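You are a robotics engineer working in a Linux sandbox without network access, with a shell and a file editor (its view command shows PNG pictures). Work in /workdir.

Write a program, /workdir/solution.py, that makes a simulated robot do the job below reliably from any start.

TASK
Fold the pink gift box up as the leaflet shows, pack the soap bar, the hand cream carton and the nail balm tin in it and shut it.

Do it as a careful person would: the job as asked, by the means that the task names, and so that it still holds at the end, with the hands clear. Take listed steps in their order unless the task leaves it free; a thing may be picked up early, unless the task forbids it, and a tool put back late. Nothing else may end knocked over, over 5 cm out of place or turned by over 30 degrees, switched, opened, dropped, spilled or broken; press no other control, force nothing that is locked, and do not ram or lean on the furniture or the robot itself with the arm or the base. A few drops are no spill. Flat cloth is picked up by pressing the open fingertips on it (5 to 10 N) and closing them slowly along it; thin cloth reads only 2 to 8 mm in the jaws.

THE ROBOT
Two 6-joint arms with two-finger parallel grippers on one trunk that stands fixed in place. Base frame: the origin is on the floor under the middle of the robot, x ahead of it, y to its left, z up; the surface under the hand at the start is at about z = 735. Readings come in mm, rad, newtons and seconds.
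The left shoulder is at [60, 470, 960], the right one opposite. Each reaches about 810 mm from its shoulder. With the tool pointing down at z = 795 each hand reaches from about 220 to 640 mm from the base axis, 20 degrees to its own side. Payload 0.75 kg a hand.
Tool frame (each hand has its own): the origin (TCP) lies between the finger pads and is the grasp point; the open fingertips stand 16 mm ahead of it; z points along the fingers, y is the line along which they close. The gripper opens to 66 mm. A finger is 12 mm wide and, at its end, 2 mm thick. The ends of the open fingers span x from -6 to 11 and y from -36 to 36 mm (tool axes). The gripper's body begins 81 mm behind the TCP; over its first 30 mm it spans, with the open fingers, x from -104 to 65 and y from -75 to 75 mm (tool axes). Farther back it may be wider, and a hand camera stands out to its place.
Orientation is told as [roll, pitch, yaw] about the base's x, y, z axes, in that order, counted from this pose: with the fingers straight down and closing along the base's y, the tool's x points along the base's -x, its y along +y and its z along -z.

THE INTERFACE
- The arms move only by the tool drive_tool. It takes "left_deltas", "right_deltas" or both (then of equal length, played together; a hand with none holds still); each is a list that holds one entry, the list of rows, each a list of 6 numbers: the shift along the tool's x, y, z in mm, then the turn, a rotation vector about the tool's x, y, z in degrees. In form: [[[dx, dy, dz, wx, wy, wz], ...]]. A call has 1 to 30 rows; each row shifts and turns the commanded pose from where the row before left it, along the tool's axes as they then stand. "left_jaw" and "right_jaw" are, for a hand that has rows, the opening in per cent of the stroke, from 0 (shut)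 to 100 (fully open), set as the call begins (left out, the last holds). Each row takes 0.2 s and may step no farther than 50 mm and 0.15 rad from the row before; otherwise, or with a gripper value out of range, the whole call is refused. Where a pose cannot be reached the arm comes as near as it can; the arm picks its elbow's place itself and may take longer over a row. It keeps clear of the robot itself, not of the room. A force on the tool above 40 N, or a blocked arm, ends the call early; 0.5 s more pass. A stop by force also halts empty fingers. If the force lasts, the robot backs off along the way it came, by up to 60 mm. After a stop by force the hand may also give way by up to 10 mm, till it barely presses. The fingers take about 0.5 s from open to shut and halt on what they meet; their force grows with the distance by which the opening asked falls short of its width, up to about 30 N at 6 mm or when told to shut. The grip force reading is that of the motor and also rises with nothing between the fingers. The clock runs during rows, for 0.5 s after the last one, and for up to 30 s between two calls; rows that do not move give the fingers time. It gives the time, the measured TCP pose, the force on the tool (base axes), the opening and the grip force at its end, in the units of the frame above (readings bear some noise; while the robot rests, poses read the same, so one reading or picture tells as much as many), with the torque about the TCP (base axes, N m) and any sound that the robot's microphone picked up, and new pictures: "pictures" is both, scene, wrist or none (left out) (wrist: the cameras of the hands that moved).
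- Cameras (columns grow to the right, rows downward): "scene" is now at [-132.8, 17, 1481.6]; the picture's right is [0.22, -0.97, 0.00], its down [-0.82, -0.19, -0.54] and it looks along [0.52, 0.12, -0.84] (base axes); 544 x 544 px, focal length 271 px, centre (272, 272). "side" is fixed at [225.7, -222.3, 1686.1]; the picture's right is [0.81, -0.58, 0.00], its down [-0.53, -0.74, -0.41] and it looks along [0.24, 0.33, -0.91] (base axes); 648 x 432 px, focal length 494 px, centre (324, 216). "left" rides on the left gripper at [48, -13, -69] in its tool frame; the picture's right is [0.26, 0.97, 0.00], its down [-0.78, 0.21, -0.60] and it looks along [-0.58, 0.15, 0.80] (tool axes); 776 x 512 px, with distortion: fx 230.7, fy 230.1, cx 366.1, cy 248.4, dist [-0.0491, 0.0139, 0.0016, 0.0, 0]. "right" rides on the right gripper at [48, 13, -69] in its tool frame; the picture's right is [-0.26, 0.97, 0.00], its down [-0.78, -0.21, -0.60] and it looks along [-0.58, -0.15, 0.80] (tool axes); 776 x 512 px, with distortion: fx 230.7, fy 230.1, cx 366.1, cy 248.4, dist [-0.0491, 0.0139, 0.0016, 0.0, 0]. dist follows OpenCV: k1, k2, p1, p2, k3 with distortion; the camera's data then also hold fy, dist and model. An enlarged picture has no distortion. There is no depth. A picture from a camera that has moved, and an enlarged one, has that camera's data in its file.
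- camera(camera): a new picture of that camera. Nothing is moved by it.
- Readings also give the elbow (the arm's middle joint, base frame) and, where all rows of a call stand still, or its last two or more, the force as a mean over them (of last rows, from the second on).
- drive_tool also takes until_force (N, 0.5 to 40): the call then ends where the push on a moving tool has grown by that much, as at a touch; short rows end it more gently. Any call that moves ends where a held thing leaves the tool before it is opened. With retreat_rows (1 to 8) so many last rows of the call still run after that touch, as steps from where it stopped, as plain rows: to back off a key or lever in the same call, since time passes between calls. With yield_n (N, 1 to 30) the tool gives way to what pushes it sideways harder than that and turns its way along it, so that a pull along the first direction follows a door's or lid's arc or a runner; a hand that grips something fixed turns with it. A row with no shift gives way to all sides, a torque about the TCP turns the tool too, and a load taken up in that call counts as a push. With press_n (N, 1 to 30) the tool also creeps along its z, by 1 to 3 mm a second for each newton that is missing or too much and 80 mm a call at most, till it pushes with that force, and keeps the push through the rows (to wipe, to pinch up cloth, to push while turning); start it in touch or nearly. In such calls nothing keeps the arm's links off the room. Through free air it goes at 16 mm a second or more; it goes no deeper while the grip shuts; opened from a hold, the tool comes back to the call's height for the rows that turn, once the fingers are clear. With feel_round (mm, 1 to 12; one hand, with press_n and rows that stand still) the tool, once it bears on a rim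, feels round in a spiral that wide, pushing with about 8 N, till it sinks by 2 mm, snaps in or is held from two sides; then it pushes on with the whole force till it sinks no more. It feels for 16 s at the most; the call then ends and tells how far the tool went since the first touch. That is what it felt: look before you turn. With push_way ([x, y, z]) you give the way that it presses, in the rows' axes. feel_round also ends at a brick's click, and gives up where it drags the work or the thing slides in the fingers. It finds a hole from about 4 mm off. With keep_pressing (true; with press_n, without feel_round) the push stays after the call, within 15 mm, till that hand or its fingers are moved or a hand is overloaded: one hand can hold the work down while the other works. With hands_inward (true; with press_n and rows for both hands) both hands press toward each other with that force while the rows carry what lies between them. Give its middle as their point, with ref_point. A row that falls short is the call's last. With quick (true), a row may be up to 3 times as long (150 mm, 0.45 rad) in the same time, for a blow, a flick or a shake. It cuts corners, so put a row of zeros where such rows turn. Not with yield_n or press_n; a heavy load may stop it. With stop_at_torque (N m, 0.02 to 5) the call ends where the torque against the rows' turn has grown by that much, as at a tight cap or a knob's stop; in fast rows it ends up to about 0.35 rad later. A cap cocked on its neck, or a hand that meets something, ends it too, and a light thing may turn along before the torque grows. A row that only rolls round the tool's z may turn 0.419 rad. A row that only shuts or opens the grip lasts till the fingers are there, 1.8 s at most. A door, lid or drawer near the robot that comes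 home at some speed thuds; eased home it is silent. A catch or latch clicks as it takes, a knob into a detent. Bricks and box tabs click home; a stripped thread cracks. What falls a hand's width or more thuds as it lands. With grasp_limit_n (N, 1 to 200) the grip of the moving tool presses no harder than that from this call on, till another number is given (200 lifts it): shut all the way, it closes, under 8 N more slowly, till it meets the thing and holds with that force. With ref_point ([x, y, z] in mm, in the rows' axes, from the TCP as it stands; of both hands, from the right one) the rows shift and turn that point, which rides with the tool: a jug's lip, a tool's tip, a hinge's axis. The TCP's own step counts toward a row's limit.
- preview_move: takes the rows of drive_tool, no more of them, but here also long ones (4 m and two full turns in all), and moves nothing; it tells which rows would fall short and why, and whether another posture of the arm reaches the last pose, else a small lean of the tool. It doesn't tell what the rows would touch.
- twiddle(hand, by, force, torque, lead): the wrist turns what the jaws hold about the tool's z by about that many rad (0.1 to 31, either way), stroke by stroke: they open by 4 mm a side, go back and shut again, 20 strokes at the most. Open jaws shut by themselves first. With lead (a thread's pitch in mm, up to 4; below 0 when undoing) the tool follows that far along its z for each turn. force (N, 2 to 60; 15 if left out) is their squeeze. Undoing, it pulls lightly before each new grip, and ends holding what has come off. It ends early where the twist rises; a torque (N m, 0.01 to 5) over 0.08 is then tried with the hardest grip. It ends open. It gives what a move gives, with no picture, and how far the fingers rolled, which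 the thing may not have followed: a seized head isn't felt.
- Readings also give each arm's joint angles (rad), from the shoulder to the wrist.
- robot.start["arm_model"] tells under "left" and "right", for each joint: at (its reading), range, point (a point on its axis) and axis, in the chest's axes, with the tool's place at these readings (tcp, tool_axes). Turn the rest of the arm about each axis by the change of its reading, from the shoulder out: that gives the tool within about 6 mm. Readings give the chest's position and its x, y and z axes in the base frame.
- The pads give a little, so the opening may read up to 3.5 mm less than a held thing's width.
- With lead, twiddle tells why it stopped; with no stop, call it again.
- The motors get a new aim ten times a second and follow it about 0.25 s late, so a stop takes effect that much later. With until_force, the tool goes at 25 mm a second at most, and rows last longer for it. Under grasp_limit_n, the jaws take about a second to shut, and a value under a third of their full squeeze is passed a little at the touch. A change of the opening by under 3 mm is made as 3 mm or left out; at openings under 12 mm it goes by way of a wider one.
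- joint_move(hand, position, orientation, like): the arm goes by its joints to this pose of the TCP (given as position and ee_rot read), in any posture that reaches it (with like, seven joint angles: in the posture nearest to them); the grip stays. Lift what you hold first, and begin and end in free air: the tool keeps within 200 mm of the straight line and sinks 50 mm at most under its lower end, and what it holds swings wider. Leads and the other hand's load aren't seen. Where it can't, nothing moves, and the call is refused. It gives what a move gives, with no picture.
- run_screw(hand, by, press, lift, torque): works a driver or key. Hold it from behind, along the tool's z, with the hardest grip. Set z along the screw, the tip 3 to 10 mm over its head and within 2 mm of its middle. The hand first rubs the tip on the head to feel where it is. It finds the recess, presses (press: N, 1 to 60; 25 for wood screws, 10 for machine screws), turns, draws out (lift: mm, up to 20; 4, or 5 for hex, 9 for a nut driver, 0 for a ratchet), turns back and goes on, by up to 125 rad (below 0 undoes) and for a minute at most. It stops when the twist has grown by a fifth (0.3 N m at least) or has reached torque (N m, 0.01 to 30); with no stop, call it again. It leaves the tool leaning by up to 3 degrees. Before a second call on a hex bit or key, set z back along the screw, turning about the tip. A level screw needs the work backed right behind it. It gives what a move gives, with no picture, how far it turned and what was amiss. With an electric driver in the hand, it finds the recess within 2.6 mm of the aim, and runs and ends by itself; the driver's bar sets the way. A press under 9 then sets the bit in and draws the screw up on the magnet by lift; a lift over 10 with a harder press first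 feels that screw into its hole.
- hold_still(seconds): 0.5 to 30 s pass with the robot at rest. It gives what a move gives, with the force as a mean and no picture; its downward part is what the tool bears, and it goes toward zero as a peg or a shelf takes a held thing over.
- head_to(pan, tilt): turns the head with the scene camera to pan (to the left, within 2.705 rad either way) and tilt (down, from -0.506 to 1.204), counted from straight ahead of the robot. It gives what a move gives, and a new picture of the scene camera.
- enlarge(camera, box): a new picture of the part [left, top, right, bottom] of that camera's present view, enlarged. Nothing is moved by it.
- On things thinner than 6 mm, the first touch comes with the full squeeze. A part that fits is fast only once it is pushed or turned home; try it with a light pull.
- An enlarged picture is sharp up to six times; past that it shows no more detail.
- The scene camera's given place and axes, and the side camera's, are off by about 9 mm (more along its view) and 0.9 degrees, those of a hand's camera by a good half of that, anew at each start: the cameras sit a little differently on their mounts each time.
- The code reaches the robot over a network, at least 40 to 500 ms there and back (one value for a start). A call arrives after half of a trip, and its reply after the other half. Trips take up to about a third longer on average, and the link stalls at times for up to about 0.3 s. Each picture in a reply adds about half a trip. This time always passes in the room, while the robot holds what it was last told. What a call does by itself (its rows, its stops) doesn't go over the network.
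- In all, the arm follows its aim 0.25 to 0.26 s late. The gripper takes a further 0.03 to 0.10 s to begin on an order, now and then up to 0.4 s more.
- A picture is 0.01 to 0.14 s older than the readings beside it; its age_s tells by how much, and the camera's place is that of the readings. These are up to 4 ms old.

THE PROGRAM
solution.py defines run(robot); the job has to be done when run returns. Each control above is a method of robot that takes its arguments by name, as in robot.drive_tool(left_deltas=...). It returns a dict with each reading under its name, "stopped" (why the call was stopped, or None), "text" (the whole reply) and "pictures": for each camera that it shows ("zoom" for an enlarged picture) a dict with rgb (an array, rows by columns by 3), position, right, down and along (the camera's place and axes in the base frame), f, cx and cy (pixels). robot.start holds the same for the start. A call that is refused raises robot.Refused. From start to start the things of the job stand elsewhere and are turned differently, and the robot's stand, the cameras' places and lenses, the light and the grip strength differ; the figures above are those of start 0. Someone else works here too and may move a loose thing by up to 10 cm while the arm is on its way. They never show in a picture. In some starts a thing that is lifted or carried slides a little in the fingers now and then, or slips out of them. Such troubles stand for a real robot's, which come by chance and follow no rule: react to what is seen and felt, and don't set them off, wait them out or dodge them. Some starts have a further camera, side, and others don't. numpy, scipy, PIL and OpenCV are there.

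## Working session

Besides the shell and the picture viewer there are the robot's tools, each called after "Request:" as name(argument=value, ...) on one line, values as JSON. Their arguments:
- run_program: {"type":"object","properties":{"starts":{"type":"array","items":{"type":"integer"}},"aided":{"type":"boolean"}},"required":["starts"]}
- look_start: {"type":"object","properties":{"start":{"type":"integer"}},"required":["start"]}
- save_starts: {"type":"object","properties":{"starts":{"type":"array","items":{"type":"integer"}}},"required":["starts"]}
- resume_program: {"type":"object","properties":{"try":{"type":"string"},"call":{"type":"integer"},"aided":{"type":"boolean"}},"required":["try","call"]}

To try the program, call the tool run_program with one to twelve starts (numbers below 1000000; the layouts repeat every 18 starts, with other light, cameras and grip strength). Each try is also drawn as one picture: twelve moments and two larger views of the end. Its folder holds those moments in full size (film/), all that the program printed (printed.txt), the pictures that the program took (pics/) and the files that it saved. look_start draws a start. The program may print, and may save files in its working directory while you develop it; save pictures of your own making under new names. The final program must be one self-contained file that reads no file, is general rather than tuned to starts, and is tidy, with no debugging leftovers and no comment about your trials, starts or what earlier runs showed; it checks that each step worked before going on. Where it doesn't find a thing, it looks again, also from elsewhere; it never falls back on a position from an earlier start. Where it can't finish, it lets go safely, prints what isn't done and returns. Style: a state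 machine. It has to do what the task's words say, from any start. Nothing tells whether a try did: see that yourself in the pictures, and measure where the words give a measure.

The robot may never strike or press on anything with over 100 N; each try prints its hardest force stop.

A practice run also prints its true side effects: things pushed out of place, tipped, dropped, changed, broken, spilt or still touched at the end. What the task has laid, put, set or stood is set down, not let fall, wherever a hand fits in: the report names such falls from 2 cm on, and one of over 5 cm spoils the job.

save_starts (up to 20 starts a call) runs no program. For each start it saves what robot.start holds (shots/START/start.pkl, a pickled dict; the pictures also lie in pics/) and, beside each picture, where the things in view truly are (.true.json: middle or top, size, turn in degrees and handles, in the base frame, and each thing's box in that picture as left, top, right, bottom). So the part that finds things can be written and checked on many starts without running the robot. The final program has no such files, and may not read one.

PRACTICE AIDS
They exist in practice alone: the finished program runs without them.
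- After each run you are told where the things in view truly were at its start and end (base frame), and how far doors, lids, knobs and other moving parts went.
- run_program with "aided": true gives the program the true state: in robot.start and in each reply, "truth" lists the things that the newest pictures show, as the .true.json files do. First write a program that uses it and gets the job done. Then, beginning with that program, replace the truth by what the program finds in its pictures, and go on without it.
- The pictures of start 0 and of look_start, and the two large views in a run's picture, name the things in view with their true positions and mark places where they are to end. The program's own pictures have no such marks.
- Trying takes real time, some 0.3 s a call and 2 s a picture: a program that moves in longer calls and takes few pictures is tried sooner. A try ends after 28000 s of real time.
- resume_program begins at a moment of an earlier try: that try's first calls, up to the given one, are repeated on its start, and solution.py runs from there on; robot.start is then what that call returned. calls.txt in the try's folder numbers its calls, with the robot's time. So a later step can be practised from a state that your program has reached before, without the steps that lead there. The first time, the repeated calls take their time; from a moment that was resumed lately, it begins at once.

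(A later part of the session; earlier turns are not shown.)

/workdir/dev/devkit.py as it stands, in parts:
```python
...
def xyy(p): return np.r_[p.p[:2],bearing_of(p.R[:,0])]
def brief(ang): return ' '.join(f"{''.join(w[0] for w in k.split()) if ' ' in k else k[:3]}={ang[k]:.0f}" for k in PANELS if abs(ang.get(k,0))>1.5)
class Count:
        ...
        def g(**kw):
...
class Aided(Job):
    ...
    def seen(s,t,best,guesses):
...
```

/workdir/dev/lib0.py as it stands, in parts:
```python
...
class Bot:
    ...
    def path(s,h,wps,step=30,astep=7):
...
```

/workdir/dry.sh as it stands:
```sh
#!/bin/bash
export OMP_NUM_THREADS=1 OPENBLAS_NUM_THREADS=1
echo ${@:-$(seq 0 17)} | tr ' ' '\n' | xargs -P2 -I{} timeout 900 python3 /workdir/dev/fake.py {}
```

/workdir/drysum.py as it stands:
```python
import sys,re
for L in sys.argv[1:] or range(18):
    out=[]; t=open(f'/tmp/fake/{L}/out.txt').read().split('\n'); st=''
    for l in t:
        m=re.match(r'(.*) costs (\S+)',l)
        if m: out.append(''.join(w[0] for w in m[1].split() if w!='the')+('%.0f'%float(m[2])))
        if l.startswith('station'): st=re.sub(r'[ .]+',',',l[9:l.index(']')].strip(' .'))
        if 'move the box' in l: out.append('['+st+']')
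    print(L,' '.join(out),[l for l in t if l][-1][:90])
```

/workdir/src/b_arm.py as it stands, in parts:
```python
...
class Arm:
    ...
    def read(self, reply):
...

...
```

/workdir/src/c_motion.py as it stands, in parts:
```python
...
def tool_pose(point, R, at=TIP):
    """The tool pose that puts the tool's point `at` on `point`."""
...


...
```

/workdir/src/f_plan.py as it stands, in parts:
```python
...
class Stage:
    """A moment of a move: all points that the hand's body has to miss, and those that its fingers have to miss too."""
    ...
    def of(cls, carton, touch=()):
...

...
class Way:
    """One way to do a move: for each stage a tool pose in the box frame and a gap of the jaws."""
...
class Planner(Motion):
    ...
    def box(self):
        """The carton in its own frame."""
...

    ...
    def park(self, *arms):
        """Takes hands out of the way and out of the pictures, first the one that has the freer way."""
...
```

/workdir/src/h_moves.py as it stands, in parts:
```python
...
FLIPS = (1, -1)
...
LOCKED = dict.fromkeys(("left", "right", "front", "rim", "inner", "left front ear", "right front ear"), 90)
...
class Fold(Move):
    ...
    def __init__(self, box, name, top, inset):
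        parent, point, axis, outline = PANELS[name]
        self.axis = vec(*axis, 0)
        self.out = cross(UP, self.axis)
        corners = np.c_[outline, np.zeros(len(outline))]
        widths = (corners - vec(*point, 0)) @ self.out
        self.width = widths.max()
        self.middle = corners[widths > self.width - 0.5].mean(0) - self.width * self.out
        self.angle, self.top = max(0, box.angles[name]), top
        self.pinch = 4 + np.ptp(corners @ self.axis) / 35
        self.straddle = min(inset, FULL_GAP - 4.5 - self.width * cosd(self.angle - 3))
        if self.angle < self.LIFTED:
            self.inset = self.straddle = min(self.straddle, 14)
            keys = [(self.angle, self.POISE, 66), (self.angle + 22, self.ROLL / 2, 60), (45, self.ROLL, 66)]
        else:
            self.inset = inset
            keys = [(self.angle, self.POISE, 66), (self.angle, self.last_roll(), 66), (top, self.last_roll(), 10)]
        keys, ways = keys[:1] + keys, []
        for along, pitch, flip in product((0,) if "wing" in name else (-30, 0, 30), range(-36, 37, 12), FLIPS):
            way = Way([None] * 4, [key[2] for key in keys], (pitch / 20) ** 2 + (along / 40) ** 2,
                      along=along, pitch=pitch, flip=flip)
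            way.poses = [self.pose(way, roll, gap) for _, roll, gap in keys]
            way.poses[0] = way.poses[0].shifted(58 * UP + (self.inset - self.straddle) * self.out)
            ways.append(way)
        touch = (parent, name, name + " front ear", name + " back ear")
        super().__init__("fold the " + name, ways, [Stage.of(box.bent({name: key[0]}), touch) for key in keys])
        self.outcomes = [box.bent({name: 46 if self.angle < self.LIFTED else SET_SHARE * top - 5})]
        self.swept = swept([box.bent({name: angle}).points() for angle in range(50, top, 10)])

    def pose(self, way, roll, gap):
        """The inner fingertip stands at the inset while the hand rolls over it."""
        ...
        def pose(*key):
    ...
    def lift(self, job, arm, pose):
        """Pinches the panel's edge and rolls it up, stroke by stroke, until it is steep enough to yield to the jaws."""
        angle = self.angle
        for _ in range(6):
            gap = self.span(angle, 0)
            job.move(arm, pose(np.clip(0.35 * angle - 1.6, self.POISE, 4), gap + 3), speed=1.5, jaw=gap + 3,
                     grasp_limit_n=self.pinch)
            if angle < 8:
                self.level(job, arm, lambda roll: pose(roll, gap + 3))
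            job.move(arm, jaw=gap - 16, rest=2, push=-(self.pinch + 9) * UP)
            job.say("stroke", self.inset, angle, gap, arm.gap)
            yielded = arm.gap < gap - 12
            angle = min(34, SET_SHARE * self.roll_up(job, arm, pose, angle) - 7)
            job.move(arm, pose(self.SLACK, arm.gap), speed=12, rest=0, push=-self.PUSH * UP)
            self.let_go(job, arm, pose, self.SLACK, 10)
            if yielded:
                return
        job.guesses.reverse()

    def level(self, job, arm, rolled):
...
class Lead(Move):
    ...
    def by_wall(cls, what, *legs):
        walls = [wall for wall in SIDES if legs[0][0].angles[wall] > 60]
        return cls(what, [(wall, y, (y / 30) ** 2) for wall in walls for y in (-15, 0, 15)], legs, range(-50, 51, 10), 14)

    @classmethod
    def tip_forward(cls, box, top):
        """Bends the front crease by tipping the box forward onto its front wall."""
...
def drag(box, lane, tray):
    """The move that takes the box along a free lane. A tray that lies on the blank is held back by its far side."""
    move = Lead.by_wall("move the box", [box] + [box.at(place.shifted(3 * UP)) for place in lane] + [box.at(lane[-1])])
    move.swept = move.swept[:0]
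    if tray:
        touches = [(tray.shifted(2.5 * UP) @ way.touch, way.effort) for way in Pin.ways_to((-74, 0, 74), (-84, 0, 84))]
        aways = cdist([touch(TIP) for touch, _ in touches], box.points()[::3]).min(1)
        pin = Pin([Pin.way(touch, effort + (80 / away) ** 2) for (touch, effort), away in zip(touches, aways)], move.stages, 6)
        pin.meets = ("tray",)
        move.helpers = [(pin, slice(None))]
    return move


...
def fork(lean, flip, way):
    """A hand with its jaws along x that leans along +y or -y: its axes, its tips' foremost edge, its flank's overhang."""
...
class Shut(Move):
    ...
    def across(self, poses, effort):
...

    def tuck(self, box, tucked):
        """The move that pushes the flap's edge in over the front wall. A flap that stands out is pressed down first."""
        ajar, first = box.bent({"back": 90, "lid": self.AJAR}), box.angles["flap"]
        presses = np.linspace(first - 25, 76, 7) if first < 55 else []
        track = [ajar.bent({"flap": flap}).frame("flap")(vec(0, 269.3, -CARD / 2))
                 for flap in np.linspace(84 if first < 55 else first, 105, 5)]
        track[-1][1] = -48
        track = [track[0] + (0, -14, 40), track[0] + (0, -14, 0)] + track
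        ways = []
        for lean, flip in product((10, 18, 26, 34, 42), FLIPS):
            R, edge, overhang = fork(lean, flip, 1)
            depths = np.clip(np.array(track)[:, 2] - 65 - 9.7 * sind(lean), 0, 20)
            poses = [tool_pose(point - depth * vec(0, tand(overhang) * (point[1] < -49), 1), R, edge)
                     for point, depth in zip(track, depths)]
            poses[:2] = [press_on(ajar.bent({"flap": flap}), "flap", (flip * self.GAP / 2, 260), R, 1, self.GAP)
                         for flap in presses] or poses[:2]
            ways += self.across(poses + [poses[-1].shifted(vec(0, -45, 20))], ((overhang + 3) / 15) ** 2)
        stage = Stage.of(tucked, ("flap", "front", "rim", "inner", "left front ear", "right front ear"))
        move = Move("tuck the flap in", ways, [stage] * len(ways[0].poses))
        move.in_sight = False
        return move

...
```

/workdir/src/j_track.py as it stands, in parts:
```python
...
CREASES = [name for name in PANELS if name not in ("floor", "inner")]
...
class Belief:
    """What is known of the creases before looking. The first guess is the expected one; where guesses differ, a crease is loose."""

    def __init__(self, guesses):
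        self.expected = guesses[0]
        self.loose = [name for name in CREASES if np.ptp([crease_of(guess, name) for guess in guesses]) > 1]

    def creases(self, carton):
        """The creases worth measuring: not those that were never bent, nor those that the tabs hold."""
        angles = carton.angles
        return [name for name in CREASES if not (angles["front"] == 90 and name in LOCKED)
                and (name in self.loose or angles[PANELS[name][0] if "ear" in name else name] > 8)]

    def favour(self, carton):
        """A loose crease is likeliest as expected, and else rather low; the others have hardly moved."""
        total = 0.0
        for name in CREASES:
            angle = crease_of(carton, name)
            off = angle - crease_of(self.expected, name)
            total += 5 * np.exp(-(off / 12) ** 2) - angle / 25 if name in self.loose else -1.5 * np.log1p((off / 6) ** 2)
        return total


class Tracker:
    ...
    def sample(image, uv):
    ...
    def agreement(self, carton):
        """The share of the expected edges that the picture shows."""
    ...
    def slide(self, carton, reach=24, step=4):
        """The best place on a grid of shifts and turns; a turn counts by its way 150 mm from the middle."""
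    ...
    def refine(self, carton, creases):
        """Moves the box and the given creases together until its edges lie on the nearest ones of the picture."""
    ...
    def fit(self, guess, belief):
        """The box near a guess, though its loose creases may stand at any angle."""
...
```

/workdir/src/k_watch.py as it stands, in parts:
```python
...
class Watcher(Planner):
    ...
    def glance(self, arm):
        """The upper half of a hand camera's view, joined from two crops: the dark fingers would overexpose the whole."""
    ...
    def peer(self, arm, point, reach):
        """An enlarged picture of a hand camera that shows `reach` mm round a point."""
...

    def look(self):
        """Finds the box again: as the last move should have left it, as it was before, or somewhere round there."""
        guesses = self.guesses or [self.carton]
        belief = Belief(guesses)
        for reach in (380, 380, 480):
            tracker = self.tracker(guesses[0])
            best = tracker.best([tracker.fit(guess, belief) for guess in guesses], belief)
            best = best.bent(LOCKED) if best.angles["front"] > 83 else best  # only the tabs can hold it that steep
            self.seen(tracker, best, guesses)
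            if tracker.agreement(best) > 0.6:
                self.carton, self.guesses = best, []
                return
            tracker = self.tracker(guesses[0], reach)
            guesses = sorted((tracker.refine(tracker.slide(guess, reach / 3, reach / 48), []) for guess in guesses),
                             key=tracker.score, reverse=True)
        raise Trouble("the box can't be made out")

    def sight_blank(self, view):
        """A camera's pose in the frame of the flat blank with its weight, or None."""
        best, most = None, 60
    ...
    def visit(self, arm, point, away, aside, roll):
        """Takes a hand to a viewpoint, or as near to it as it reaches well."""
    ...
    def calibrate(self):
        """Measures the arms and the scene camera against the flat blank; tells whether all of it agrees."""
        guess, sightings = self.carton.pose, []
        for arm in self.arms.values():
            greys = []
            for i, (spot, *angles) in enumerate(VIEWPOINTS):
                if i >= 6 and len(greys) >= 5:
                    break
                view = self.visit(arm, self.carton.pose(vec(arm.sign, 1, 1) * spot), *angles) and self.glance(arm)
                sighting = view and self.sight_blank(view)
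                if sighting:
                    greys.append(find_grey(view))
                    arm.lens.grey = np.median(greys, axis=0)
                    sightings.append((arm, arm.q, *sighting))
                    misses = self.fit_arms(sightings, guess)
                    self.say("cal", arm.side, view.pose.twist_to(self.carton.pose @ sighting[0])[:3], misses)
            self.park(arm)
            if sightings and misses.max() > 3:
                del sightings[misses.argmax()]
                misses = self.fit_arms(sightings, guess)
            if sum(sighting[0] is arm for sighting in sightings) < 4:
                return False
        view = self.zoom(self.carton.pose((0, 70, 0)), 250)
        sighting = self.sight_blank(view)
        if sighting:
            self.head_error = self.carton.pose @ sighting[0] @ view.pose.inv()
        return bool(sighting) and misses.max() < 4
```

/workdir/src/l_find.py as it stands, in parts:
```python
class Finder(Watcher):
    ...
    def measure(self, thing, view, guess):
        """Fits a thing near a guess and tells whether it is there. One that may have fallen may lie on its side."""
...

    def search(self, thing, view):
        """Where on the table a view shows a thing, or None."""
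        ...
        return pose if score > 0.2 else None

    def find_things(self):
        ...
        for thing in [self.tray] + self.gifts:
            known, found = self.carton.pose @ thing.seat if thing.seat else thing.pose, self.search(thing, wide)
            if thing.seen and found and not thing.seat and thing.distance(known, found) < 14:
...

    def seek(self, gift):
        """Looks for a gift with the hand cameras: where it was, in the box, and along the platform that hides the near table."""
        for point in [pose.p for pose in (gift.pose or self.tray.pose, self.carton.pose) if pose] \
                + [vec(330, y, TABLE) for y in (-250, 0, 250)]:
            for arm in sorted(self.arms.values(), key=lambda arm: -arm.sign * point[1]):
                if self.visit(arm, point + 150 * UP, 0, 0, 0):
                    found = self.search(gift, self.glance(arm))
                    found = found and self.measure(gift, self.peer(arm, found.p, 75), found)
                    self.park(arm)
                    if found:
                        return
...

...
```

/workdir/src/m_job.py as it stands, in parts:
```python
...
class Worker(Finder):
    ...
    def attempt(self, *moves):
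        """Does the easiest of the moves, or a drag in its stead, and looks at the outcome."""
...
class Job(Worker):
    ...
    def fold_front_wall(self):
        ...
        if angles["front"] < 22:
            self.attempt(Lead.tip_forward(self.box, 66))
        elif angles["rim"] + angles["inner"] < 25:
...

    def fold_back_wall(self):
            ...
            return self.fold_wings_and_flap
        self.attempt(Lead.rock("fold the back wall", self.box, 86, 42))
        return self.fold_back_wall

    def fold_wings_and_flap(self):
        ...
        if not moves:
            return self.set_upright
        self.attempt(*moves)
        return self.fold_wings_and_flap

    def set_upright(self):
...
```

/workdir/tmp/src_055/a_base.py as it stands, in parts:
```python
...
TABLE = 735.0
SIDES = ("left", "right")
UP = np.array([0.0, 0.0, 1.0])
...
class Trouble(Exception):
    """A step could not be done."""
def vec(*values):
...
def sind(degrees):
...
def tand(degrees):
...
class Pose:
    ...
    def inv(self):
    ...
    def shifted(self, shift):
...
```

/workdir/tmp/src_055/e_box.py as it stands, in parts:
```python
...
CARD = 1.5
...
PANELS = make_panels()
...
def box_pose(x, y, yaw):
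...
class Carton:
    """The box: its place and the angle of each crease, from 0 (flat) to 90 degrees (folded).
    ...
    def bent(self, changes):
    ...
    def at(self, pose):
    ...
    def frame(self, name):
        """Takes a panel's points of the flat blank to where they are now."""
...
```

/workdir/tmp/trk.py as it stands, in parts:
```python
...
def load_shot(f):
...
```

```bash
cd /workdir; for s in 70 71 72 74 76 78; do echo == $s; grep -E "stroke|cpu=.* fold the (left|right|flap) (left|right|wing)|-> moved" runs/070_start$s/out.txt | awk '/cpu=/{w=$6" "$7; s=""; next} /stroke/{s=s sprintf("%.0f ",$4-$5); ins=$2; next} /moved/{if(s!="")print w, "inset",ins,"yield",s, substr($0,11,45); s=""}'; done
```

```text
== 70
right left inset 11.0 yield 6 4 3 4 4 4   [-14.2   1.8  -2.3] 0.86 rig=25 | err [0.2 0
right left inset 14.5 yield -3 4 9 9 10 14   [-11.6   1.6  -1.4] 0.94 rig=47 | err [ 0.1 
left left inset 9.2 yield 4 2 -0 1 4 12   [ 6.8 -1.5 -1.7] 0.78  | err [ 0.1 -0.3 -0. 
right wing inset 16.0 yield 5 6 6 11 14   [-10.5  -0.2   1.4] 0.79 flo=39 bac=39 rw=43
left wing inset 13.7 yield 5 4 2 5 12 12   [2.5 0.8 0.2] 0.86 lbe=79 lw=50 | err [ 0.9 
flap left inset 14.4 yield -2 -1 3 11 11 14   [  3.5 -13.4   1. ] 0.92 fla=46 | err [ 0.7 
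== 71
right left inset 7.1 yield 1 -0 0 2 3 3   [-12.9   0.2  -0. ] 0.94 rig=30 | err [-0.  
right left inset 15.0 yield -1 6 8 7 6 7   [-5.2  0.5 -0.1] 0.97 rig=55 | err [0.2 0.7 
left left inset 10.4 yield 2 -1 -2 7 9 12   [ 3.6 -1.6 -0.5] 0.80 lef=53 | err [-0.3  0.
right wing inset 15.3 yield -0 1 4 10 14   [-11.6   0.6   1.9] 0.80 rw=44 | err [ 0.9  
left wing inset 14.3 yield -0 -2 -2 10 12 12   [-5.9 -1.2 -0. ] 0.90 lw=58 | err [ 0.7  0.3
flap left inset 14.3 yield -3 7 7 10 11 13   [ -0.4 -13.8   1. ] 0.88 fla=45 | err [ 0.8 
== 72
right right inset 8.7 yield -1 -4 -1 11 15   [-4.1 -4.6  0.6] 0.96 rig=49 | err [0.5 0.6 
left left inset 8.7 yield 0 -1 6 9 12 11   [ 1.  -2.  -0.6] 0.85 lef=55 | err [ 0.  -0.
left wing inset 12.8 yield 4 2 9 12 13   [1.7 1.1 0.2] 0.82 lw=54 | err [ 0.4  0.5 -0
right wing inset 16.6 yield -2 1 9 11 5 8   [-11.5  -1.7  -1.2] 0.85 rw=54 | err [ 0.7 -
flap left inset 13.3 yield 10 8 6 7 16   [ 1.2 -9.8  1.4] 0.83 fla=46 | err [0.8 0.3 
== 74
right right inset 7.1 yield -2 -2 -1 13   [-5.3 -2.5  1.1] 0.98 rig=50 | err [-0.   0.
left left inset 7.6 yield -0 -2 -1 9 15   [ 6.8 -2.1 -1.8] 0.87 lef=50 | err [-0.4 -0.
left wing inset 13.2 yield 3 14   [-0.2 -0.8 -0.2] 0.92 lw=4 | err [0.9 1.7 0.
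left wing inset 11.9 yield 4 2 1 10 9 9   [ 1.7 -0.6 -0.6] 0.82 flo=38 bac=38 lw=53 | 
right wing inset 13.0 yield -2 4 8 10 9 11   [-14.9  -2.8  -0.4] 0.84 rbe=81 | err [-0.4 
flap left inset 15.9 yield -3 3 12 13   [  0.1 -12.    0.6] 0.79 fla=45 | err [-0.1 
== 76
left left inset 8.4 yield 1 -1 -3 4 8 11   [4.7 2.9 0.8] 0.87 lef=52 | err [ 0.2  0.5 -
right left inset 10.9 yield -1 2 5 5 8 6   [-14.8   2.5  -2.4] 0.90  | err [-0.4  0.3 -
left wing inset 12.7 yield 0 -1 2 10 11 12   [-4.8 -0.8 -0.1] 0.91 lw=58 | err [-0.   0.7
right wing inset 14.8 yield 12 8 8 10 7 8   [-23.6   0.2  -2.6] 0.93  | err [ 0.1  0.5 -
flap left inset 15.8 yield 4 5 8 11 16   [  1.9 -11.9   1.1] 0.86 fla=45 | err [ 0.1 
== 78
right right inset 9.2 yield 0 -3 -2 0 10 15   [-7.4 -4.4  1.5] 0.98 rig=51 | err [ 0.2  0.
left left inset 7.6 yield -2 -2 -3 11 11 13   [ 4.4 -2.3 -0.7] 0.89 lef=55 | err [-0.4  0.
left wing inset 10.9 yield -0 -2 9 9 10 12   [-0.9 -0.6 -0.4] 0.93 lw=57 | err [-0.   1. 
right wing inset 15.1 yield -3 -0 9 8 6 6   [-13.6   0.5  -0.6] 0.95 rw=51 | err [-0.   
flap left inset 12.9 yield -1 13   [-0.1 -0.2 -0.1] 0.93  | err [ 0.4  1.1 -0.2
flap left inset 13.7 yield -1 10 8 8 9 14   [ -1.8 -12.4   0.6] 0.91 fla=43 | err [ 0.6 
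```

```bash
cd /workdir; cp -r src tmp/src_070; cat > tmp/ed.py <<'EOF'
import sys; sys.path.insert(0,'dev'); from sub import sub
H='src/h_moves.py'
sub(H,'''(45, self.ROLL, 66)]
''','''(45, self.ROLL, 66),
                    (80, self.ROLL, 26)]
''')
sub(H,'Way([None] * 4, [key[2]','Way([None] * len(keys), [key[2]')
sub(H,'self.angle, self.top = max(0, box.angles[name]), top','self.name, self.angle, self.top = name, max(0, box.angles[name]), top')
sub(H,'''        """Pinches the panel's edge and rolls it up, stroke by stroke, until it is steep enough to yield to the jaws."""
        angle = self.angle
        for _ in range(6):''','''        """Pinches the panel's edge and rolls it up until it yields to the jaws; the box creeps, so only for a few strokes."""
        angle = self.angle
        for _ in range(3 if self.inset < 12 else 4):''')
sub(H,'        job.guesses.reverse()\n','        job.guesses[0] = job.carton.bent({self.name: angle})\n')
sub(H,'''        walls = [wall for wall in SIDES if legs[0][0].angles[wall] > 60]
        return cls(what, [(wall, y, (y / 30) ** 2) for wall in walls for y in (-15, 0, 15)], legs, range(-50, 51, 10), 14)
''','''        """Leads the box by a side wall, just clear of the table, so that the wall isn't forced round in the jaws."""
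        walls = [wall for wall in SIDES if legs[0][0].angles[wall] > 60]
        raised = [[state.at(state.pose.shifted(2.5 * UP)) for state in leg] for leg in legs]
        raised[0][0], raised[-1][-1] = legs[0][0], legs[-1][-1]
        return cls(what, [(wall, y, (y / 30) ** 2) for wall in walls for y in (-15, 0, 15)], raised, range(-50, 51, 10), 14)
''')
sub(H,'''[box] + [box.at(place.shifted(3 * UP)) for place in lane] + [box.at(lane[-1])])''','''[box] + [box.at(place) for place in lane + lane[-1:]])''')
a=open(H).read(); i=a.index('    def tuck(self'); j=a.index('        stage = Stage.of(tucked')
a=a[:i]+'''    def tuck(self, box, tucked):
        """The move that pushes the flap's edge in over the front wall. The edge clings to the fingers, so they follow its arc."""
        ajar = box.bent({"back": 90, "lid": self.AJAR})
        track = [ajar.bent({"flap": flap}).frame("flap")(vec(0, 269.3, -CARD / 2))
                 for flap in np.linspace(box.angles["flap"], 105, 6)]
        track[-1][1] = -48
        track = [track[0] + (0, -14, 40), track[0] + (0, -14, 5)] + track
        ways = []
        for lean, flip in product((10, 18, 26, 34, 42), FLIPS):
            R, edge, overhang = fork(lean, flip, 1)
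            depths = np.clip(np.array(track)[:, 2] - 65 - 9.7 * sind(lean), 0, 7)
            poses = [tool_pose(point - depth * vec(0, tand(overhang) * (point[1] < -49), 1), R, edge)
                     for point, depth in zip(track, depths)]
            ways += self.across(poses + [poses[-1].shifted(vec(0, -45, 20))], ((overhang + 3) / 15) ** 2)
'''+a[j:]
open(H,'w').write(a)
T='src/j_track.py'
sub(T,'''    """What is known of the creases before looking. The first guess is the expected one; where guesses differ, a crease is loose."""

    def __init__(self, guesses):
        self.expected = guesses[0]
        self.loose = [name for name in CREASES if np.ptp(''','''    """What is known before looking: the first guess is expected, and creases are loose where guesses differ or after a mishap."""

    def __init__(self, guesses, mishap):
        self.expected = guesses[0]
        self.loose = [name for name in CREASES if mishap or np.ptp(''')
K='src/k_watch.py'
a=open(K).read(); i=a.index('    def look(self'); j=a.index('        raise Trouble("the box can')
a=a[:i]+'''    def look(self):
        """Finds the box again: as the last move should have left it or as it was, else moved away, bent or rocked by mishap."""
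        guesses = self.guesses or [self.carton]
        floor, back = (guesses[0].angles[name] for name in ("floor", "back"))
        rocked = [guesses[0].bent({"floor": 0 if floor else back})] if back > 25 else []
        for reach, mishap in ((0, False), (380, False), (0, True), (480, True)):
            belief, starts = Belief(guesses, mishap), guesses + rocked * mishap
            if reach:
                tracker = self.tracker(guesses[0], reach)
                starts = sorted((tracker.refine(tracker.slide(start, reach / 3, reach / 48), []) for start in starts),
                                key=tracker.score, reverse=True)
            tracker = self.tracker(starts[0])
            best = tracker.best([tracker.fit(start, belief) for start in starts], belief)
            best = best.bent(LOCKED) if best.angles["front"] > 83 else best  # only the tabs can hold it that steep
            self.seen(tracker, best, guesses)
            if tracker.agreement(best) > 0.6:
                self.carton, self.guesses = best, []
                return
'''+a[j:]
open(K,'w').write(a)
J='src/m_job.py'
sub(J,'Lead.tip_forward(self.box, 66)','Lead.tip_forward(self.box, 68)')
sub(J,'self.box, 86, 42)','self.box, 88, 42)')
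sub(J,'''            return self.set_upright
        self.attempt(*moves)''','''            return self.set_upright
        if not self.carton.angles["floor"]:
            return self.fold_back_wall
        self.attempt(*moves)''')
L='src/l_find.py'
a=open(L).read(); i=a.index('    def seek(self'); j=a.index('                    self.park(arm)\n                    if found')
a=a[:i]+'''    def seek(self, gift):
        """Looks for a gift with the hand cameras: where it was, in the box, and along the platform that hides the near table."""
        known = self.expected(gift)
        for point in [pose.p for pose in (known or self.tray.pose, self.carton.pose) if pose] \\
                + [vec(330, y, TABLE) for y in (-250, 0, 250)]:
            for arm in sorted(self.arms.values(), key=lambda arm: -arm.sign * point[1]):
                if self.visit(arm, point + 150 * UP, 0, 0, 0):
                    guesses = [self.search(gift, self.glance(arm)), known and np.linalg.norm(known.p - point) < 100 and known]
                    found = any(self.measure(gift, self.peer(arm, guess.p, 75), guess) for guess in guesses if guess)
'''+a[j:]
a=a.replace('known, found = self.carton.pose @ thing.seat if thing.seat else thing.pose, self.search','known, found = self.expected(thing), self.search')
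a=a.replace('''    def search(self, thing, view):''','''    def expected(self, thing):
        return self.carton.pose @ thing.seat if thing.seat else thing.pose

    def search(self, thing, view):''')
open(L,'w').write(a)
EOF
python3 tmp/ed.py; cat tmp/env.py; cat src/i_pack.py; sed -n '/class Carton/,$p' src/e_box.py; grep -nE "nail|TROUBLE" runs/070_start71/out.txt | tail -32 | cut -c1-120
```

```text
import sys,glob; sys.path.insert(0,'/workdir/tmp')
from truth import *
from viz import load,rect
for f in sorted(glob.glob('/workdir/src/[a-z]_*.py')): exec(compile(open(f).read(),f,'exec'))
np.set_printoptions(suppress=True,linewidth=200,precision=1)
POSES=np.load('/workdir/tmp/poses.npy')
def tpose(i): p=POSES[i%18]; return box_pose(p[0],p[1],np.degrees(p[2]))
def xyy(p): return np.r_[p.p[:2],np.degrees(np.arctan2(p.R[1,0],p.R[0,0]))]
def tile(ims,cols,path='/workdir/tmp/a.png'):
    ims=list(ims); ims+=[ims[0]*0]*(-len(ims)%cols)
    cv2.imwrite(path,np.vstack([np.hstack(ims[i:i+cols]) for i in range(0,len(ims),cols)]))
def kept(f):
    d=pickle.load(open(f,'rb')); R=d['R']
    v=View(dict(rgb=cv2.imdecode(d['png'],1),f=d['focal'][0],fy=d['focal'][1],cx=d['centre'][0],cy=d['centre'][1],dist=d['dist'],right=R[:,0],down=R[:,1],along=R[:,2],position=d['p'])); return v,d['extra']
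def draw_layout(l,polys=(),tag=''):
    b=l['brink']; im=np.where(b[...,None]>0,255,(120,170,220)).astype(np.uint8)[::-1,::-1]; im=cv2.resize(im,None,fx=1.2,fy=1.2,interpolation=0).copy()
    def px(P): P=np.asarray(P); return np.c_[(800-P[:,1])*0.3,(1000-P[:,0])*0.3].astype(np.int32)
    def poly(P,c): cv2.polylines(im,[px(P)],True,c,1)
    poly([(190,-700),(190,700)],(0,0,0)); poly(box_pose(*l['box'])(np.c_[OUTLINE,0*OUTLINE[:,0]]),(0,0,255))
    poly(box_pose(*l['easel'])([(-210,0,0),(210,0,0),(210,193,0),(-210,193,0)]),(90,90,90))
    for g in make_gifts()+[Tray()]: poly(box_pose(*l['things'][g.name])(g.corners[:20]),(0,140,0))
    for P,c in polys: poly(P,c)
    for y in (-200,0,200,400): cv2.circle(im,tuple(px([(190,y)])[0]),2+2*(y==0),(0,0,0),-1)
    im=im[60:275,45:375].copy(); cv2.putText(im,str(tag),(300,15),0,0.5,(255,0,0),1); im[0]=im[:,0]=0; return im


# ---------------------------------------------------------------- packing moves

GRASP_HEIGHT = 9.5
GENTLE_GRIP = 6
FLOOR_SPACE = np.array([(-73, -46), (73, 52)])  # what the lid's wings and flap leave free


def grasp_pose(pitch):
    return tool_pose(GRASP_HEIGHT * UP, turn(Y_AXIS, pitch) @ TOOL_DOWN)


def inside_points(box, packed):
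    """Points on the box's walls and on the gifts in it."""
    return np.vstack([box.points(PANELS.keys() - {"floor"})] + [solid.edge_points(5) for solid in packed])


class Pick(Move):
    """Takes a gift by its two long faces; it is worked out in the gift's frame."""

    def __init__(self, gift, side, shunned):
        self.gift, ways = gift, []
        yaws = product(range(0, 360, 15), [0]) if gift.round else product((0, 180), range(-24, 25, 8))
        for (yaw, twist), pitch, roll in product(yaws, range(-52, 53, 4), (-10, -5, 0, 5, 10)):
            pose = pivot(GRASP_HEIGHT * UP, UP, yaw + twist) @ pivot(GRASP_HEIGHT * UP, X_AXIS, roll) @ grasp_pose(pitch)
            hover = pose.shifted((HEIGHT + 18) * UP) if gift.seat else drawn_back(pose, 25).shifted(28 * UP)
            ways.append(Way([hover, pose], gift.size[1] + (10 if gift.seat else 20),
                            (pitch / 25) ** 2 + (twist / (3 if gift.seat else 9)) ** 2 + (roll / 7) ** 2, pitch=pitch))
        super().__init__("pick up the " + gift.name, ways, [Stage(gift.pose.inv()(shunned))] * 2, sides=[side])
        self.meets = ("tray", gift.name)

    def perform(self, job, plan):
        arm, gift = plan.arm, self.gift
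        job.travel(arm, plan.path[0], plan.way.gaps[0])
        view = job.peer(arm, gift.pose(10 * UP), gift.size[0] / 2 + 28)
        if not job.measure(gift, view, gift.pose) or np.linalg.norm(gift.pose(30 * X_AXIS) - plan.place(30 * X_AXIS)) > 16:
            raise Trouble(f"the {gift.name} is no longer where it was")
        plan.place = gift.pose
        hover, grasp = plan.poses
        above = grasp.nudged(0.4 * grasp.twist_to(hover))
        job.move(arm, hover, above, speed=10, free=True)
        job.settle(arm, above, tries=2)
        job.move(arm, grasp, speed=5)
        job.move(arm, jaw=0, rest=9, grasp_limit_n=GENTLE_GRIP)
        job.probe(arm, "gripped")
        gift.seen, gift.fallen = False, True
        if abs(arm.gap - gift.size[1]) > 11:
            raise Trouble(f"the {gift.name} isn't between the jaws")
        arm.laden, gift.seat = True, None
        job.fixtures.pop(gift.name, None)
        job.move(arm, grasp.shifted(12 * UP), speed=4)
        job.move(arm, hover, speed=8)

    @staticmethod
    def set_down(job, plan):
        """Lowers a gift from a plan's first pose to its second, lets it go and rises again."""
        arm, gift, (hover, seat) = plan.arm, plan.move.gift, plan.poses
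        job.move(arm, hover, seat.shifted(26 * UP), speed=8)
        job.settle(arm, seat.shifted(26 * UP), tries=2)
        job.move(arm, seat.shifted(-0.5 * UP), speed=3)
        job.probe(arm, "seated")
        arm.laden, gift.fallen = False, arm.gap < gift.size[1] - 12
        job.move(arm, jaw=plan.way.gaps[1], rest=4)
        job.move(arm, seat.shifted(20 * UP), speed=5, rest=0)
        job.move(arm, hover, speed=12, grasp_limit_n=FULL_GRIP)


class Place(Move):
    """Sets a gift down on the box's floor. If it hangs askew, the floor turns it level between the fingertips."""

    def __init__(self, box, gift, pick, packed):
        self.gift, ways = gift, []
        rim = panel_points(gift.outline) + GRASP_HEIGHT * UP
        pitches = [pitch for pitch in range(-32, 33, 8) if abs(pitch - pick.way.pitch) <= 32]
        for x, y, yaw in product(range(-54, 55, 2), (-22, -10, 2, 14, 26), range(0, 360, 90)):
            seat = Pose((x, y, CARD), turn(UP, yaw))
            spot = seat(rim)
            if (np.clip(spot[:, :2], *FLOOR_SPACE) == spot[:, :2]).all() and all(other.distance(spot) > 2.5 for other in packed):
                astray = ((abs(x) - gift.slot[0]) / 2) ** 2 + ((y - 2) / 25) ** 2 + 9 * (yaw % 180 != gift.slot[1])
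                for pitch in pitches:
                    tilt, pose = abs(pitch - pick.way.pitch), seat @ grasp_pose(pitch)
                    ways.append(Way([pose.shifted((HEIGHT + 16 + gift.size[0] / 2 * sind(tilt)) * UP), pose], gift.size[1] + 8,
                                    12 * astray / (astray + 8) + (tilt / 20) ** 2, seat=seat))
        if not ways:
            raise Trouble(f"the box has no room for the {gift.name}")
        super().__init__("pack the " + gift.name, ways, [Stage(inside_points(box, packed))] * 2, sides=[pick.arm.side])
        self.pick, self.outcomes = pick, [box]

    def perform(self, job, plan):
        arm, gift, held = plan.arm, self.gift, grasp_pose(self.pick.way.pitch).inv()
        load = held(Solid(gift.corners).edge_points(12))
        try:
            self.pick.move.perform(job, self.pick)
            job.approach(plan, load)
            seat = plan.place @ plan.way.seat
            plan.place = plan.place.shifted(job.grip_offset(arm, gift, held) * seat.R[:, 0])
            Pick.set_down(job, plan)
            job.record(gift, seat)
        finally:
            arm.laden = arm.laden and arm.gap > gift.size[1] - 12
            if arm.laden:
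                job.move(arm, arm.true_pose().shifted(max(0, TABLE + 100 - arm.true_pose()(TIP)[2]) * UP), speed=8)
                job.travel(arm, self.pick.path[0], None, load)
                Pick.set_down(job, self.pick)
class Carton:
    """The box: its place and the angle of each crease, from 0 (flat) to 90 degrees (folded).

    The floor's angle is that by which the box is rocked back onto its lid."""

    def __init__(self, pose, angles=None):
        self.pose = pose
        self.angles = dict(angles or dict.fromkeys(PANELS, 0.0))
        self.frames = {None: pose @ Pose(UP * CARD / 2)}

    def bent(self, changes):
        return Carton(self.pose, {**self.angles, **changes})

    def at(self, pose):
        return Carton(pose, self.angles)

    def frame(self, name):
        """Takes a panel's points of the flat blank to where they are now."""
        if name not in self.frames:
            parent, point, axis, _ = PANELS[name]
            self.frames[name] = self.frame(parent) @ pivot(vec(*point, 0), vec(*axis, 0), self.angles[name])
        return self.frames[name]

    def points(self, names=PANELS):
        return np.vstack([self.frame(name)(PANEL_POINTS[name]) for name in names])

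    def unhidden(self, points, eye):
        """Which points no panel hides from an eye."""
        seen = np.ones(len(points), bool)
        for name, sides in PANEL_EDGES.items():
            back = self.frame(name).inv()
            local, source = back(points), back(eye)
            hits = local[:, :2] + (source - local)[:, :2] * (local[:, 2:] / (local[:, 2:] - source[2]))
            seen &= (local[:, 2] * np.sign(source[2]) > -0.5) | (hits @ sides[:, :2].T + sides[:, 2] > 1.5).any(1)
        return seen


def fit_flat(view, box, radii):
    """The camera's pose from the flat blank's outline: pose, weight matrix, number of edge points met."""
    flat, directions = outline_samples(OUTLINE)
    points = box(np.c_[flat, np.full(len(flat), CARD)])
    onward = points + np.c_[directions, np.zeros(len(flat))] @ box.R.T
    x = np.zeros(6)
    for radius in radii:
        pose = view.pose.nudged(x)
        uv = view.project(points, pose)
        normals = unit(view.project(onward, pose) - uv + 1e-9)[:, ::-1] * (-1, 1)
        offsets = np.arange(-radius - 4, radius + 4.1, 0.5)
        lines = uv[:, None] + offsets[:, None] * normals[:, None]
        pink, light = view.sample(view.pink, lines), view.sample(view.light, lines)
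        drop = (pink[:, 4:-12] + pink[:, 6:-10] - pink[:, 10:-6] - pink[:, 12:-4]) / 2
        drop[(light[:, 16:] < 80) | (light[:, :-16] < 80)] = 0
        strength, shift = steepest(drop, offsets[8:-8])
        seen = (strength > 0.018) & view.shows(points, pose, radius + 4)
        edges = uv + shift[:, None] * normals

        def misfit(x):
            across = ((view.project(points[seen], view.pose.nudged(x)) - edges[seen]) * normals[seen]).sum(1)
            return np.r_[across, x[:3] / 30, x[3:] / 0.1]
        fit = least_squares(misfit, x, loss="soft_l1" if radius > 6 else "cauchy", f_scale=max(0.5, radius / 8),
                            x_scale=[1, 1, 1, 0.005, 0.005, 0.005])
        x = fit.x
    spread = 0.25 * np.linalg.inv(fit.jac.T @ fit.jac) + np.diag([0.3] * 3 + [0.001] * 3) ** 2
    return view.pose.nudged(x), np.linalg.cholesky(np.linalg.inv(spread)).T, int((np.abs(fit.fun[:-6]) < 1).sum())
213:   936 t=1824 cpu=122 pack the nail balm tin right 0.1 {} [50  2 11] [-0.1  0. ]
214:     hand nail 1.00 moved [0.5 0.3 0. ] err [0.7 0.1 0. ] 0 0
217:     hand nail 0.65 in box [  49.     1.9 -179.7] moved [ 0.7 -0.9  0. ] err [ 2.   2.5 -1.8] 0 1
222:     scene nail 0.25 in box [  53.9   -1.1 -171.2] err [-0.8 -1.  -0.5] 0 0
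223:     scene nail 0.21 in box [53.7 -1.  76.7] err [-0.7 -0.9 -0.5] 0 0
224:     hand nail 0.17 moved [-4.3 -8.2  0. ] err [-111.9 -165.1   -2. ] 0 0
225:     hand nail 0.15 moved [-1.3 -2.9  0. ] err [-125.  -131.8   -2. ] 0 0
226:     hand nail 0.09 moved [-1.2  2.8  0. ] err [-148.8 -102.1   -2. ] 0 0
227:     hand nail 0.17 moved [-2.6 -4.3  0. ] err [-114.2 -153.2   -2. ] 0 0
228:search nail balm tin [ 232. -142.    0.] 0.28
229:     hand nail 0.19 moved [2.6 5.1 0. ] err [ -93.  -159.9   -2. ] 0 0
230:TROUBLE 1006 the nail balm tin is nowhere to be seen
234:     scene nail 0.23 in box [  53.6   -0.9 -174.7] err [-0.7 -0.8 -0.5] 0 0
235:     scene nail 0.24 in box [53.7 -1.  75.9] err [-0.7 -1.  -0.5] 0 0
236:     hand nail 0.14 moved [-3.9 -6.5  0. ] err [-111.5 -163.5   -2. ] 0 0
237:     hand nail 0.15 moved [-5.5 -5.7  0. ] err [-129.1 -134.6   -2. ] 0 0
238:     hand nail 0.08 moved [-3.4 -2.7  0. ] err [-147.  -103.6   -2. ] 0 0
239:     hand nail 0.47 in box [51.7  0.3 94.8] moved [ 3.7 -1.8  1.5] err [ 0.1  1.3 -0.5] 0 0
248:     scene nail 0.19 in box [52.  -0.1 76.6] err [ 1.7 -0.8 -0.5] 0 0
249:     scene nail 0.16 in box [51.7  0.3 37. ] err [ 1.8 -0.3 -0.5] 0 0
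250:     hand nail 0.14 moved [-0.2 -8.   0. ] err [-158.6 -244.1   -2. ] 0 0
251:search nail balm tin [184. -66.   0.] 0.35
252:     hand nail 0.06 moved [-21.8  13.3   0. ] err [-212.1 -154.8   -2. ] 0 0
253:     hand nail 0.05 moved [-1.9 -3.5  0. ] err [-192.2 -183.5   -2. ] 0 0
254:search nail balm tin [ 216. -130.    0.] 0.35
255:     hand nail 0.10 moved [-4.4 -3.3  0. ] err [-162.7 -235.3   -2. ] 0 0
256:search nail balm tin [ 232. -142.    0.] 0.30
257:     hand nail 0.19 moved [2.  4.5 0. ] err [-140.4 -239.6   -2. ] 0 0
258:TROUBLE 1094 the nail balm tin is nowhere to be seen
262:     scene nail 0.17 in box [51.9 -0.3 75.3] err [ 1.6 -0.8 -0.5] 0 0
263:     scene nail 0.21 in box [51.1  1.1 34.2] err [ 2.   0.7 -0.5] 0 0
264:     hand nail 0.47 in box [49.3  0.1 50. ] moved [ 2.4 -2.6  1.5] err [ 0.1  1.3 -0.5] 0 0
```

```bash
cd /workdir; cat > tmp/ed.py <<'EOF'
import sys; sys.path.insert(0,'dev'); from sub import sub
L='src/l_find.py'
sub(L,'guesses = [self.search(gift, self.glance(arm)), known and np.linalg.norm(known.p - point) < 100 and known]','guesses = [known and np.linalg.norm(known.p - point) < 100 and known, self.search(gift, self.glance(arm))]')
EOF
python3 tmp/ed.py; cat > tmp/x9.py <<'EOF'
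from h1 import *
from trk import load_shot,brief
import time,random
random.seed(1)
fs=['/workdir/runs/070_start79/look_0685.pkl','/workdir/runs/070_start77/look_0561.pkl']+random.sample(sorted(glob.glob('/workdir/runs/070_start*[0124568]/look_*.pkl')),24)
for f in fs:
    t,old,tr,names,x=load_shot(f)
    gs=[Carton(box_pose(*g[0]),g[1]) for g in x['guesses']]
    floor,back=gs[0].angles['floor'],gs[0].angles['back']
    rocked=[gs[0].bent({'floor':0 if floor else back})] if back>25 else []
    t0=time.time(); b=Belief(gs,True); best=t.best([t.fit(g,b) for g in gs+rocked],b)
    best = best.bent(LOCKED) if best.angles["front"] > 83 else best
    print(f[-21:-4],x['what'][:18],'%.0fs %.2f'%(time.time()-t0,t.agreement(best)),xyy(tr.pose.inv()@best.pose),brief({k:d for k in PANELS if abs(d:=best.angles[k]-tr.angles[k])>8}))
EOF
cd tmp; python3 x9.py
```

```text
start79/look_0685 move the box 6s 0.70 [ 0.8  1.7 -0.1] 
start77/look_0561 fold the left wing 5s 0.76 [ 0.4  1.  -0.3] 
start72/look_0138 fold the right 5s 0.72 [-0.1 -4.7  0.2] 
start71/look_0061  2s 0.99 [ 0.1  1.2 -0. ] 
start74/look_0983 shut the lid 12s 0.94 [1.2 2.9 0. ] 
start71/look_0933 pack the soap bar 7s 0.71 [ 0.3  0.7 -0.2] 
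start80/look_0786 fold the flap 6s 0.91 [ 0.  -0.3 -0.2] lbe=-11
start80/look_0145 fold the left 5s 0.79 [ 0.1 -2.7 -0.2] 
start74/look_0721 fold the right win 5s 0.83 [-0.4 -0.2 -0.2] lbe=-11 rw=48
start76/look_0147 fold the left 5s 0.82 [-0.2 -3.9  0.1] 
start72/look_0942 shut the lid 12s 0.80 [ 1.3  3.1 -0. ] 
start78/look_0158 move the box 5s 0.84 [-0.4 -4.3  0.1] 
start71/look_0729 fold the left wing 6s 0.90 [ 0.9  0.1 -0.1] 
start70/look_0876 fold the flap 6s 0.93 [ 0.9 -0.7  0.1] lbe=-12
start74/look_0843 move the box 6s 0.83 [ 1.3 -1.3 -0. ] lbe=-11
start70/look_0364 fold the left back 5s 0.82 [2.  0.  0.6] 
start80/look_0050  2s 0.94 [-0.  -0.1  0. ] 
start78/look_0459 roll the front wal 9s 0.83 [1.3 1.7 0. ] 
start74/look_0099 fold the right 5s 0.86 [ 0.1 -5.2  0.3] 
start74/look_0369 raise the front wa 7s 0.90 [ 1.6  1.3 -0.1] 
start75/look_0783 fold the flap 6s 0.79 [1.7 1.8 0.2] 
start76/look_0934 pack the nail balm 7s 0.83 [0.2 1.6 0.2] 
start76/look_0947 move the box 7s 0.89 [ 0.6  1.5 -0. ] 
start70/look_0062  2s 0.85 [-0.  -0.3  0. ] 
start76/look_0424 move the box 6s 0.82 [ 1.6 -0.5  0.2] 
start74/look_0482 fold the back wall 5s 0.87 [ 1.1  1.6 -0.2] 
```

```bash
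cd /workdir; ls runs/070_start73/ | grep -E "ck_(shut|pack)" ; tail -32 runs/070_start73/out.txt | cut -c1-140; ./dry.sh >/dev/null 2>&1; python3 drysum.py | cut -c1-170
```

```text
ck_pack_gifts_1008.pkl
ck_pack_gifts_1033.pkl
ck_pack_gifts_1046.pkl
ck_pack_gifts_949.pkl
ck_pack_gifts_973.pkl
ck_pack_gifts_984.pkl
ck_shut_lid_1033.pkl
ck_shut_lid_1046.pkl
ck_shut_lid_1089.pkl
ck_shut_lid_1119.pkl
     scene soap 0.95 in box [-42.7   3.4  -1.1] err [ 2.2  0.4 -0.5] -0.2 0
search nail balm tin [420.  70.   0.] 0.28
     scene nail 0.42 in box [ 53.8   3.8 166.2] err [ 6.8 -1.4 -0.5] 0 0
shut the lid costs 4.0
   1046 t=2186 cpu=131 shut the lid left 1.0 {} [  0 217  72] [ 0.  -0.3]
   1046 t=2186 cpu=131 tuck the flap in right 2.0 {} [ 20 -87  68] [0.  0.4]
   1046 t=2186 cpu=131 hold the box down right 2.2 {} [ 75 -40  60] [-0.8  0.4]
     ajar bac=90 lid=54 fla=66 lw=95 rw=97 [-0.7 -1.2 -0.1] [ 74.4 -39.5  54.2]
     ready bac=90 lid=56 fla=66 lw=95 rw=96 [-0.5 -2.5 -0. ] [ 21.1 -88.3  66.8]
     in bac=87 lid=56 fla=91 lw=95 rw=96 [ 0.2 -2.4 -0.3] [ 19.9 -53.1  65.3]
     off bac=90 lid=70 fla=2 lw=95 rw=96 [ 0.4 -3.4  0.4] [ 19.5 -92.7  96.2]
  -> moved [ 1.5 -0.4  0.8] 0.84 bac=82 lid=51 fla=24 | err [1.5 3.  0.3] fla=4 lbe=-4
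shut the lid costs 1.1
   1089 t=2290 cpu=139 shut the lid left 0.5 {} [ 0 47 89] [ 0.  -0.6]
   1089 t=2290 cpu=139 tuck the flap in right 0.8 {} [  0 -67 131] [0.  0.4]
     ajar bac=85 lid=68 fla=20 lw=95 rw=96 [-1.3 -3.2 -0.2] [ 316.3 -421.8  257.3]
     ready bac=86 lid=68 fla=20 lw=95 rw=96 [-1.4 -3.2 -0.2] [  0.2 -65.4 135.5]
     in bac=87 lid=85 fla=37 lw=95 rw=96 [-1.7  8.2 -0.5] [  0.4 -54.8  62.5]
     off bac=87 lid=85 fla=33 lw=95 rw=96 [-1.9  8.3 -0.5] [ -1.2 -97.1  91.1]
  -> moved [-2.  10.9 -0.3] 0.85 lid=57 fla=151 lw=99 | err [1.  2.9 0.1] fla=164 lbe=-4 lw=5
shut the lid costs inf
TROUBLE 1119 no hand can shut the lid
  -> moved [-0.   0.5  0.1] 0.76  | err [1.  3.4 0.2] fla=164 lbe=-4 lw=3
shut the lid costs inf
TROUBLE 1120 no hand can shut the lid
  -> moved [-0.  -0.1 -0. ] 0.76  | err [1.  3.3 0.2] fla=164 lbe=-4 lw=3
shut the lid costs inf
TROUBLE 1121 no hand can shut the lid
  -> moved [-0.   0.1  0. ] 0.75  | err [1.  3.4 0.2] fla=164 lbe=-4 lw=3
shut the lid costs inf
TROUBLE 1122 no hand can shut the lid
GIVING UP in shut_lid
0 fr4 fr4 fl15 [363,76,-60] fl0 fl1 flbe1 frfe2 flfe3 frbeinf [315,108,-44] frbe1 rfwinf [387,76,-60] rfw3 bfwtinf [339,12,-28] bfwt1 rfwi1 fbw3 flw0 flw0 frw5 frw6 ff1 f
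1 fl0 fl0 fr6 fr5 flbe1 frfe2 flfe4 frbeinf [339,108,-44] frbe1 rfwinf [363,108,-76] rfw2 bfwt8 [363,12,-44] bfwt1 rfwi2 fbw2 flw4 flwinf [363,108,-44] flw1 frw9 [291,172
2 fr2 fr4 fl7 [339,44,-76] fl0 fl1 frfe1 flbe2 frbe3 flfe3 rfwinf [363,12,-44] rfw4 bfwt1 rfwi2 fbw2 flw4 flwinf [267,44,-60] flw1 frw10 [267,108,-60] frw2 frw3 ff2 ff4 s
3 fr1 fr1 fl6 fl10 [339,44,-76] fl1 frfe1 flbe2 frbe3 flfe3 rfwinf [387,12,-60] rfw3 bfwt2 rfwi1 fbw4 flwinf [315,12,-44] flw0 flw3 frwinf [339,12,4] frw2 frw3 ff1 ff3 sb
4 fl13 fl13 frinf [339,140,-76] fr2 fr2 frfe2 flbe1 flfe5 frbe9 [315,76,-28] frbe1 rfwinf [387,76,-60] rfw3 bfwtinf [291,44,4] bfwt1 rfwi5 fbw6 frw3 flwinf [315,76,-60] f
5 fl1 fr2 fl3 fr4 frfe1 flbe1 frbe4 flfe5 rfwinf [363,44,-76] rfw3 bfwt4 rfwi1 fbwinf [315,44,-60] fbw2 flw1 flw5 frwinf [291,76,-44] frw3 frw4 ff1 ff4 sbu17 [339,44,-76]
6 fr3 fr5 fl6 fl5 flbe1 frfe1 flfeinf [387,76,-60] flfe1 frbeinf [339,76,-28] frbe1 rfw5 bfwtinf [363,12,-44] bfwt1 rfwi2 fbw2 flw4 flwinf [339,76,-44] flw0 frw7 [267,140
7 fr2 fr3 fl15 [363,204,-44] fl1 fl0 flbe1 frbe1 flfeinf [363,204,-12] flfe1 frfe2 rfw4 bfwtinf [315,44,-12] bfwt2 rfwi4 fbw4 frw5 frw5 flwinf [339,204,-28] flw1 flw2 ff2
8 fl14 fl14 fr5 [339,300,-92] fr1 fr1 flbe6 flfe8 [363,204,-60] frbe1 flfe5 frfeinf [315,300,4] frfe2 rfwinf [339,236,-28] rfw2 bfwtinf [291,76,4] bfwt4 rfwi4 fbw5 frw4 f
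9 fl0 fl1 fr3 fr3 flbe1 frfe1 flfe8 [387,76,-28] flfe1 frbe3 rfw3 bfwtinf [363,12,-44] bfwt1 rfwi1 fbw2 flw4 flwinf [339,76,-44] flw0 frw7 [291,108,-44] frw2 frw4 ff2 ff4
10 fr1 fr1 fl1 fl1 flbe1 frfe1 flfe4 frbe5 rfw4 bfwt2 rfwi2 fbw3 flwinf [363,-20,-28] flw0 flw2 frwinf [363,-20,4] frw1 frw3 ff1 ff3 sbu3 phcc0 psb1 pnbt0 slinf [339,12,-
11 fr2 fr2 fl10 [363,140,-44] fl0 fl0 flbe1 frbe2 flfe10 [363,140,-12] flfe1 frfe6 rfw4 bfwtinf [315,44,-12] bfwt2 rfwi4 fbw4 frw5 frw5 flwinf [339,140,-28] flw0 flw2 ff1
12 fr4 fr4 flinf [363,108,-44] fl0 fl0 flbe1 frbe3 frfe7 [339,108,-60] frfe2 flfeinf [363,172,-12] flfe1 rfw4 bfwtinf [315,44,-12] bfwt2 rfwi4 fbw4 frw5 frw5 flwinf [267,
13 fr15 fr15 fl24 [363,300,-124] fl1 fl1 flfe8 flbe8 [339,140,-60] flbe1 frbe3 frfe4 rfwinf [363,140,-44] rfw4 bfwtinf [315,44,-12] bfwt2 rfwi4 fbw4 frw5 frw5 flwinf [267
14 fl5 fl7 fr24 [315,-20,-92] fr1 fr2 frbe1 flbe1 flfe2 frfeinf [339,-20,-92] frfe1 rfw16 [363,12,-124] rfw3 bfwt2 rfwi2 fbw4 flwinf [267,44,-60] flw0 flw1 frw10 [291,44,
15 fl1 fl1 fr2 fr3 flbe1 frbe1 flfeinf [387,172,-60] flfe1 frfeinf [363,236,-12] frfe2 rfw3 bfwtinf [411,204,-108] bfwt5 rfwi5 fbwinf [339,236,-44] fbw2 flw0 flw0 frw4 fr
16 fr2 fr2 fl15 [339,268,-76] fl1 fl1 flbe5 flfe11 [387,204,-60] flfe1 frbe2 frfeinf [339,268,4] frfe1 rfw2 bfwtinf [315,108,20] bfwt6 rfwi4 fbw10 [315,268,-60] fbw2 flw0
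17 fr3 fr3 fl6 fl5 flbe1 frbe1 flfeinf [363,140,-12] flfe1 frfe6 rfw4 bfwtinf [315,44,-12] bfwt2 rfwi4 fbw4 frw5 frw5 flwinf [315,140,-44] flw0 flw2 ff2 ff4 sbu1 phcc1 ps
```

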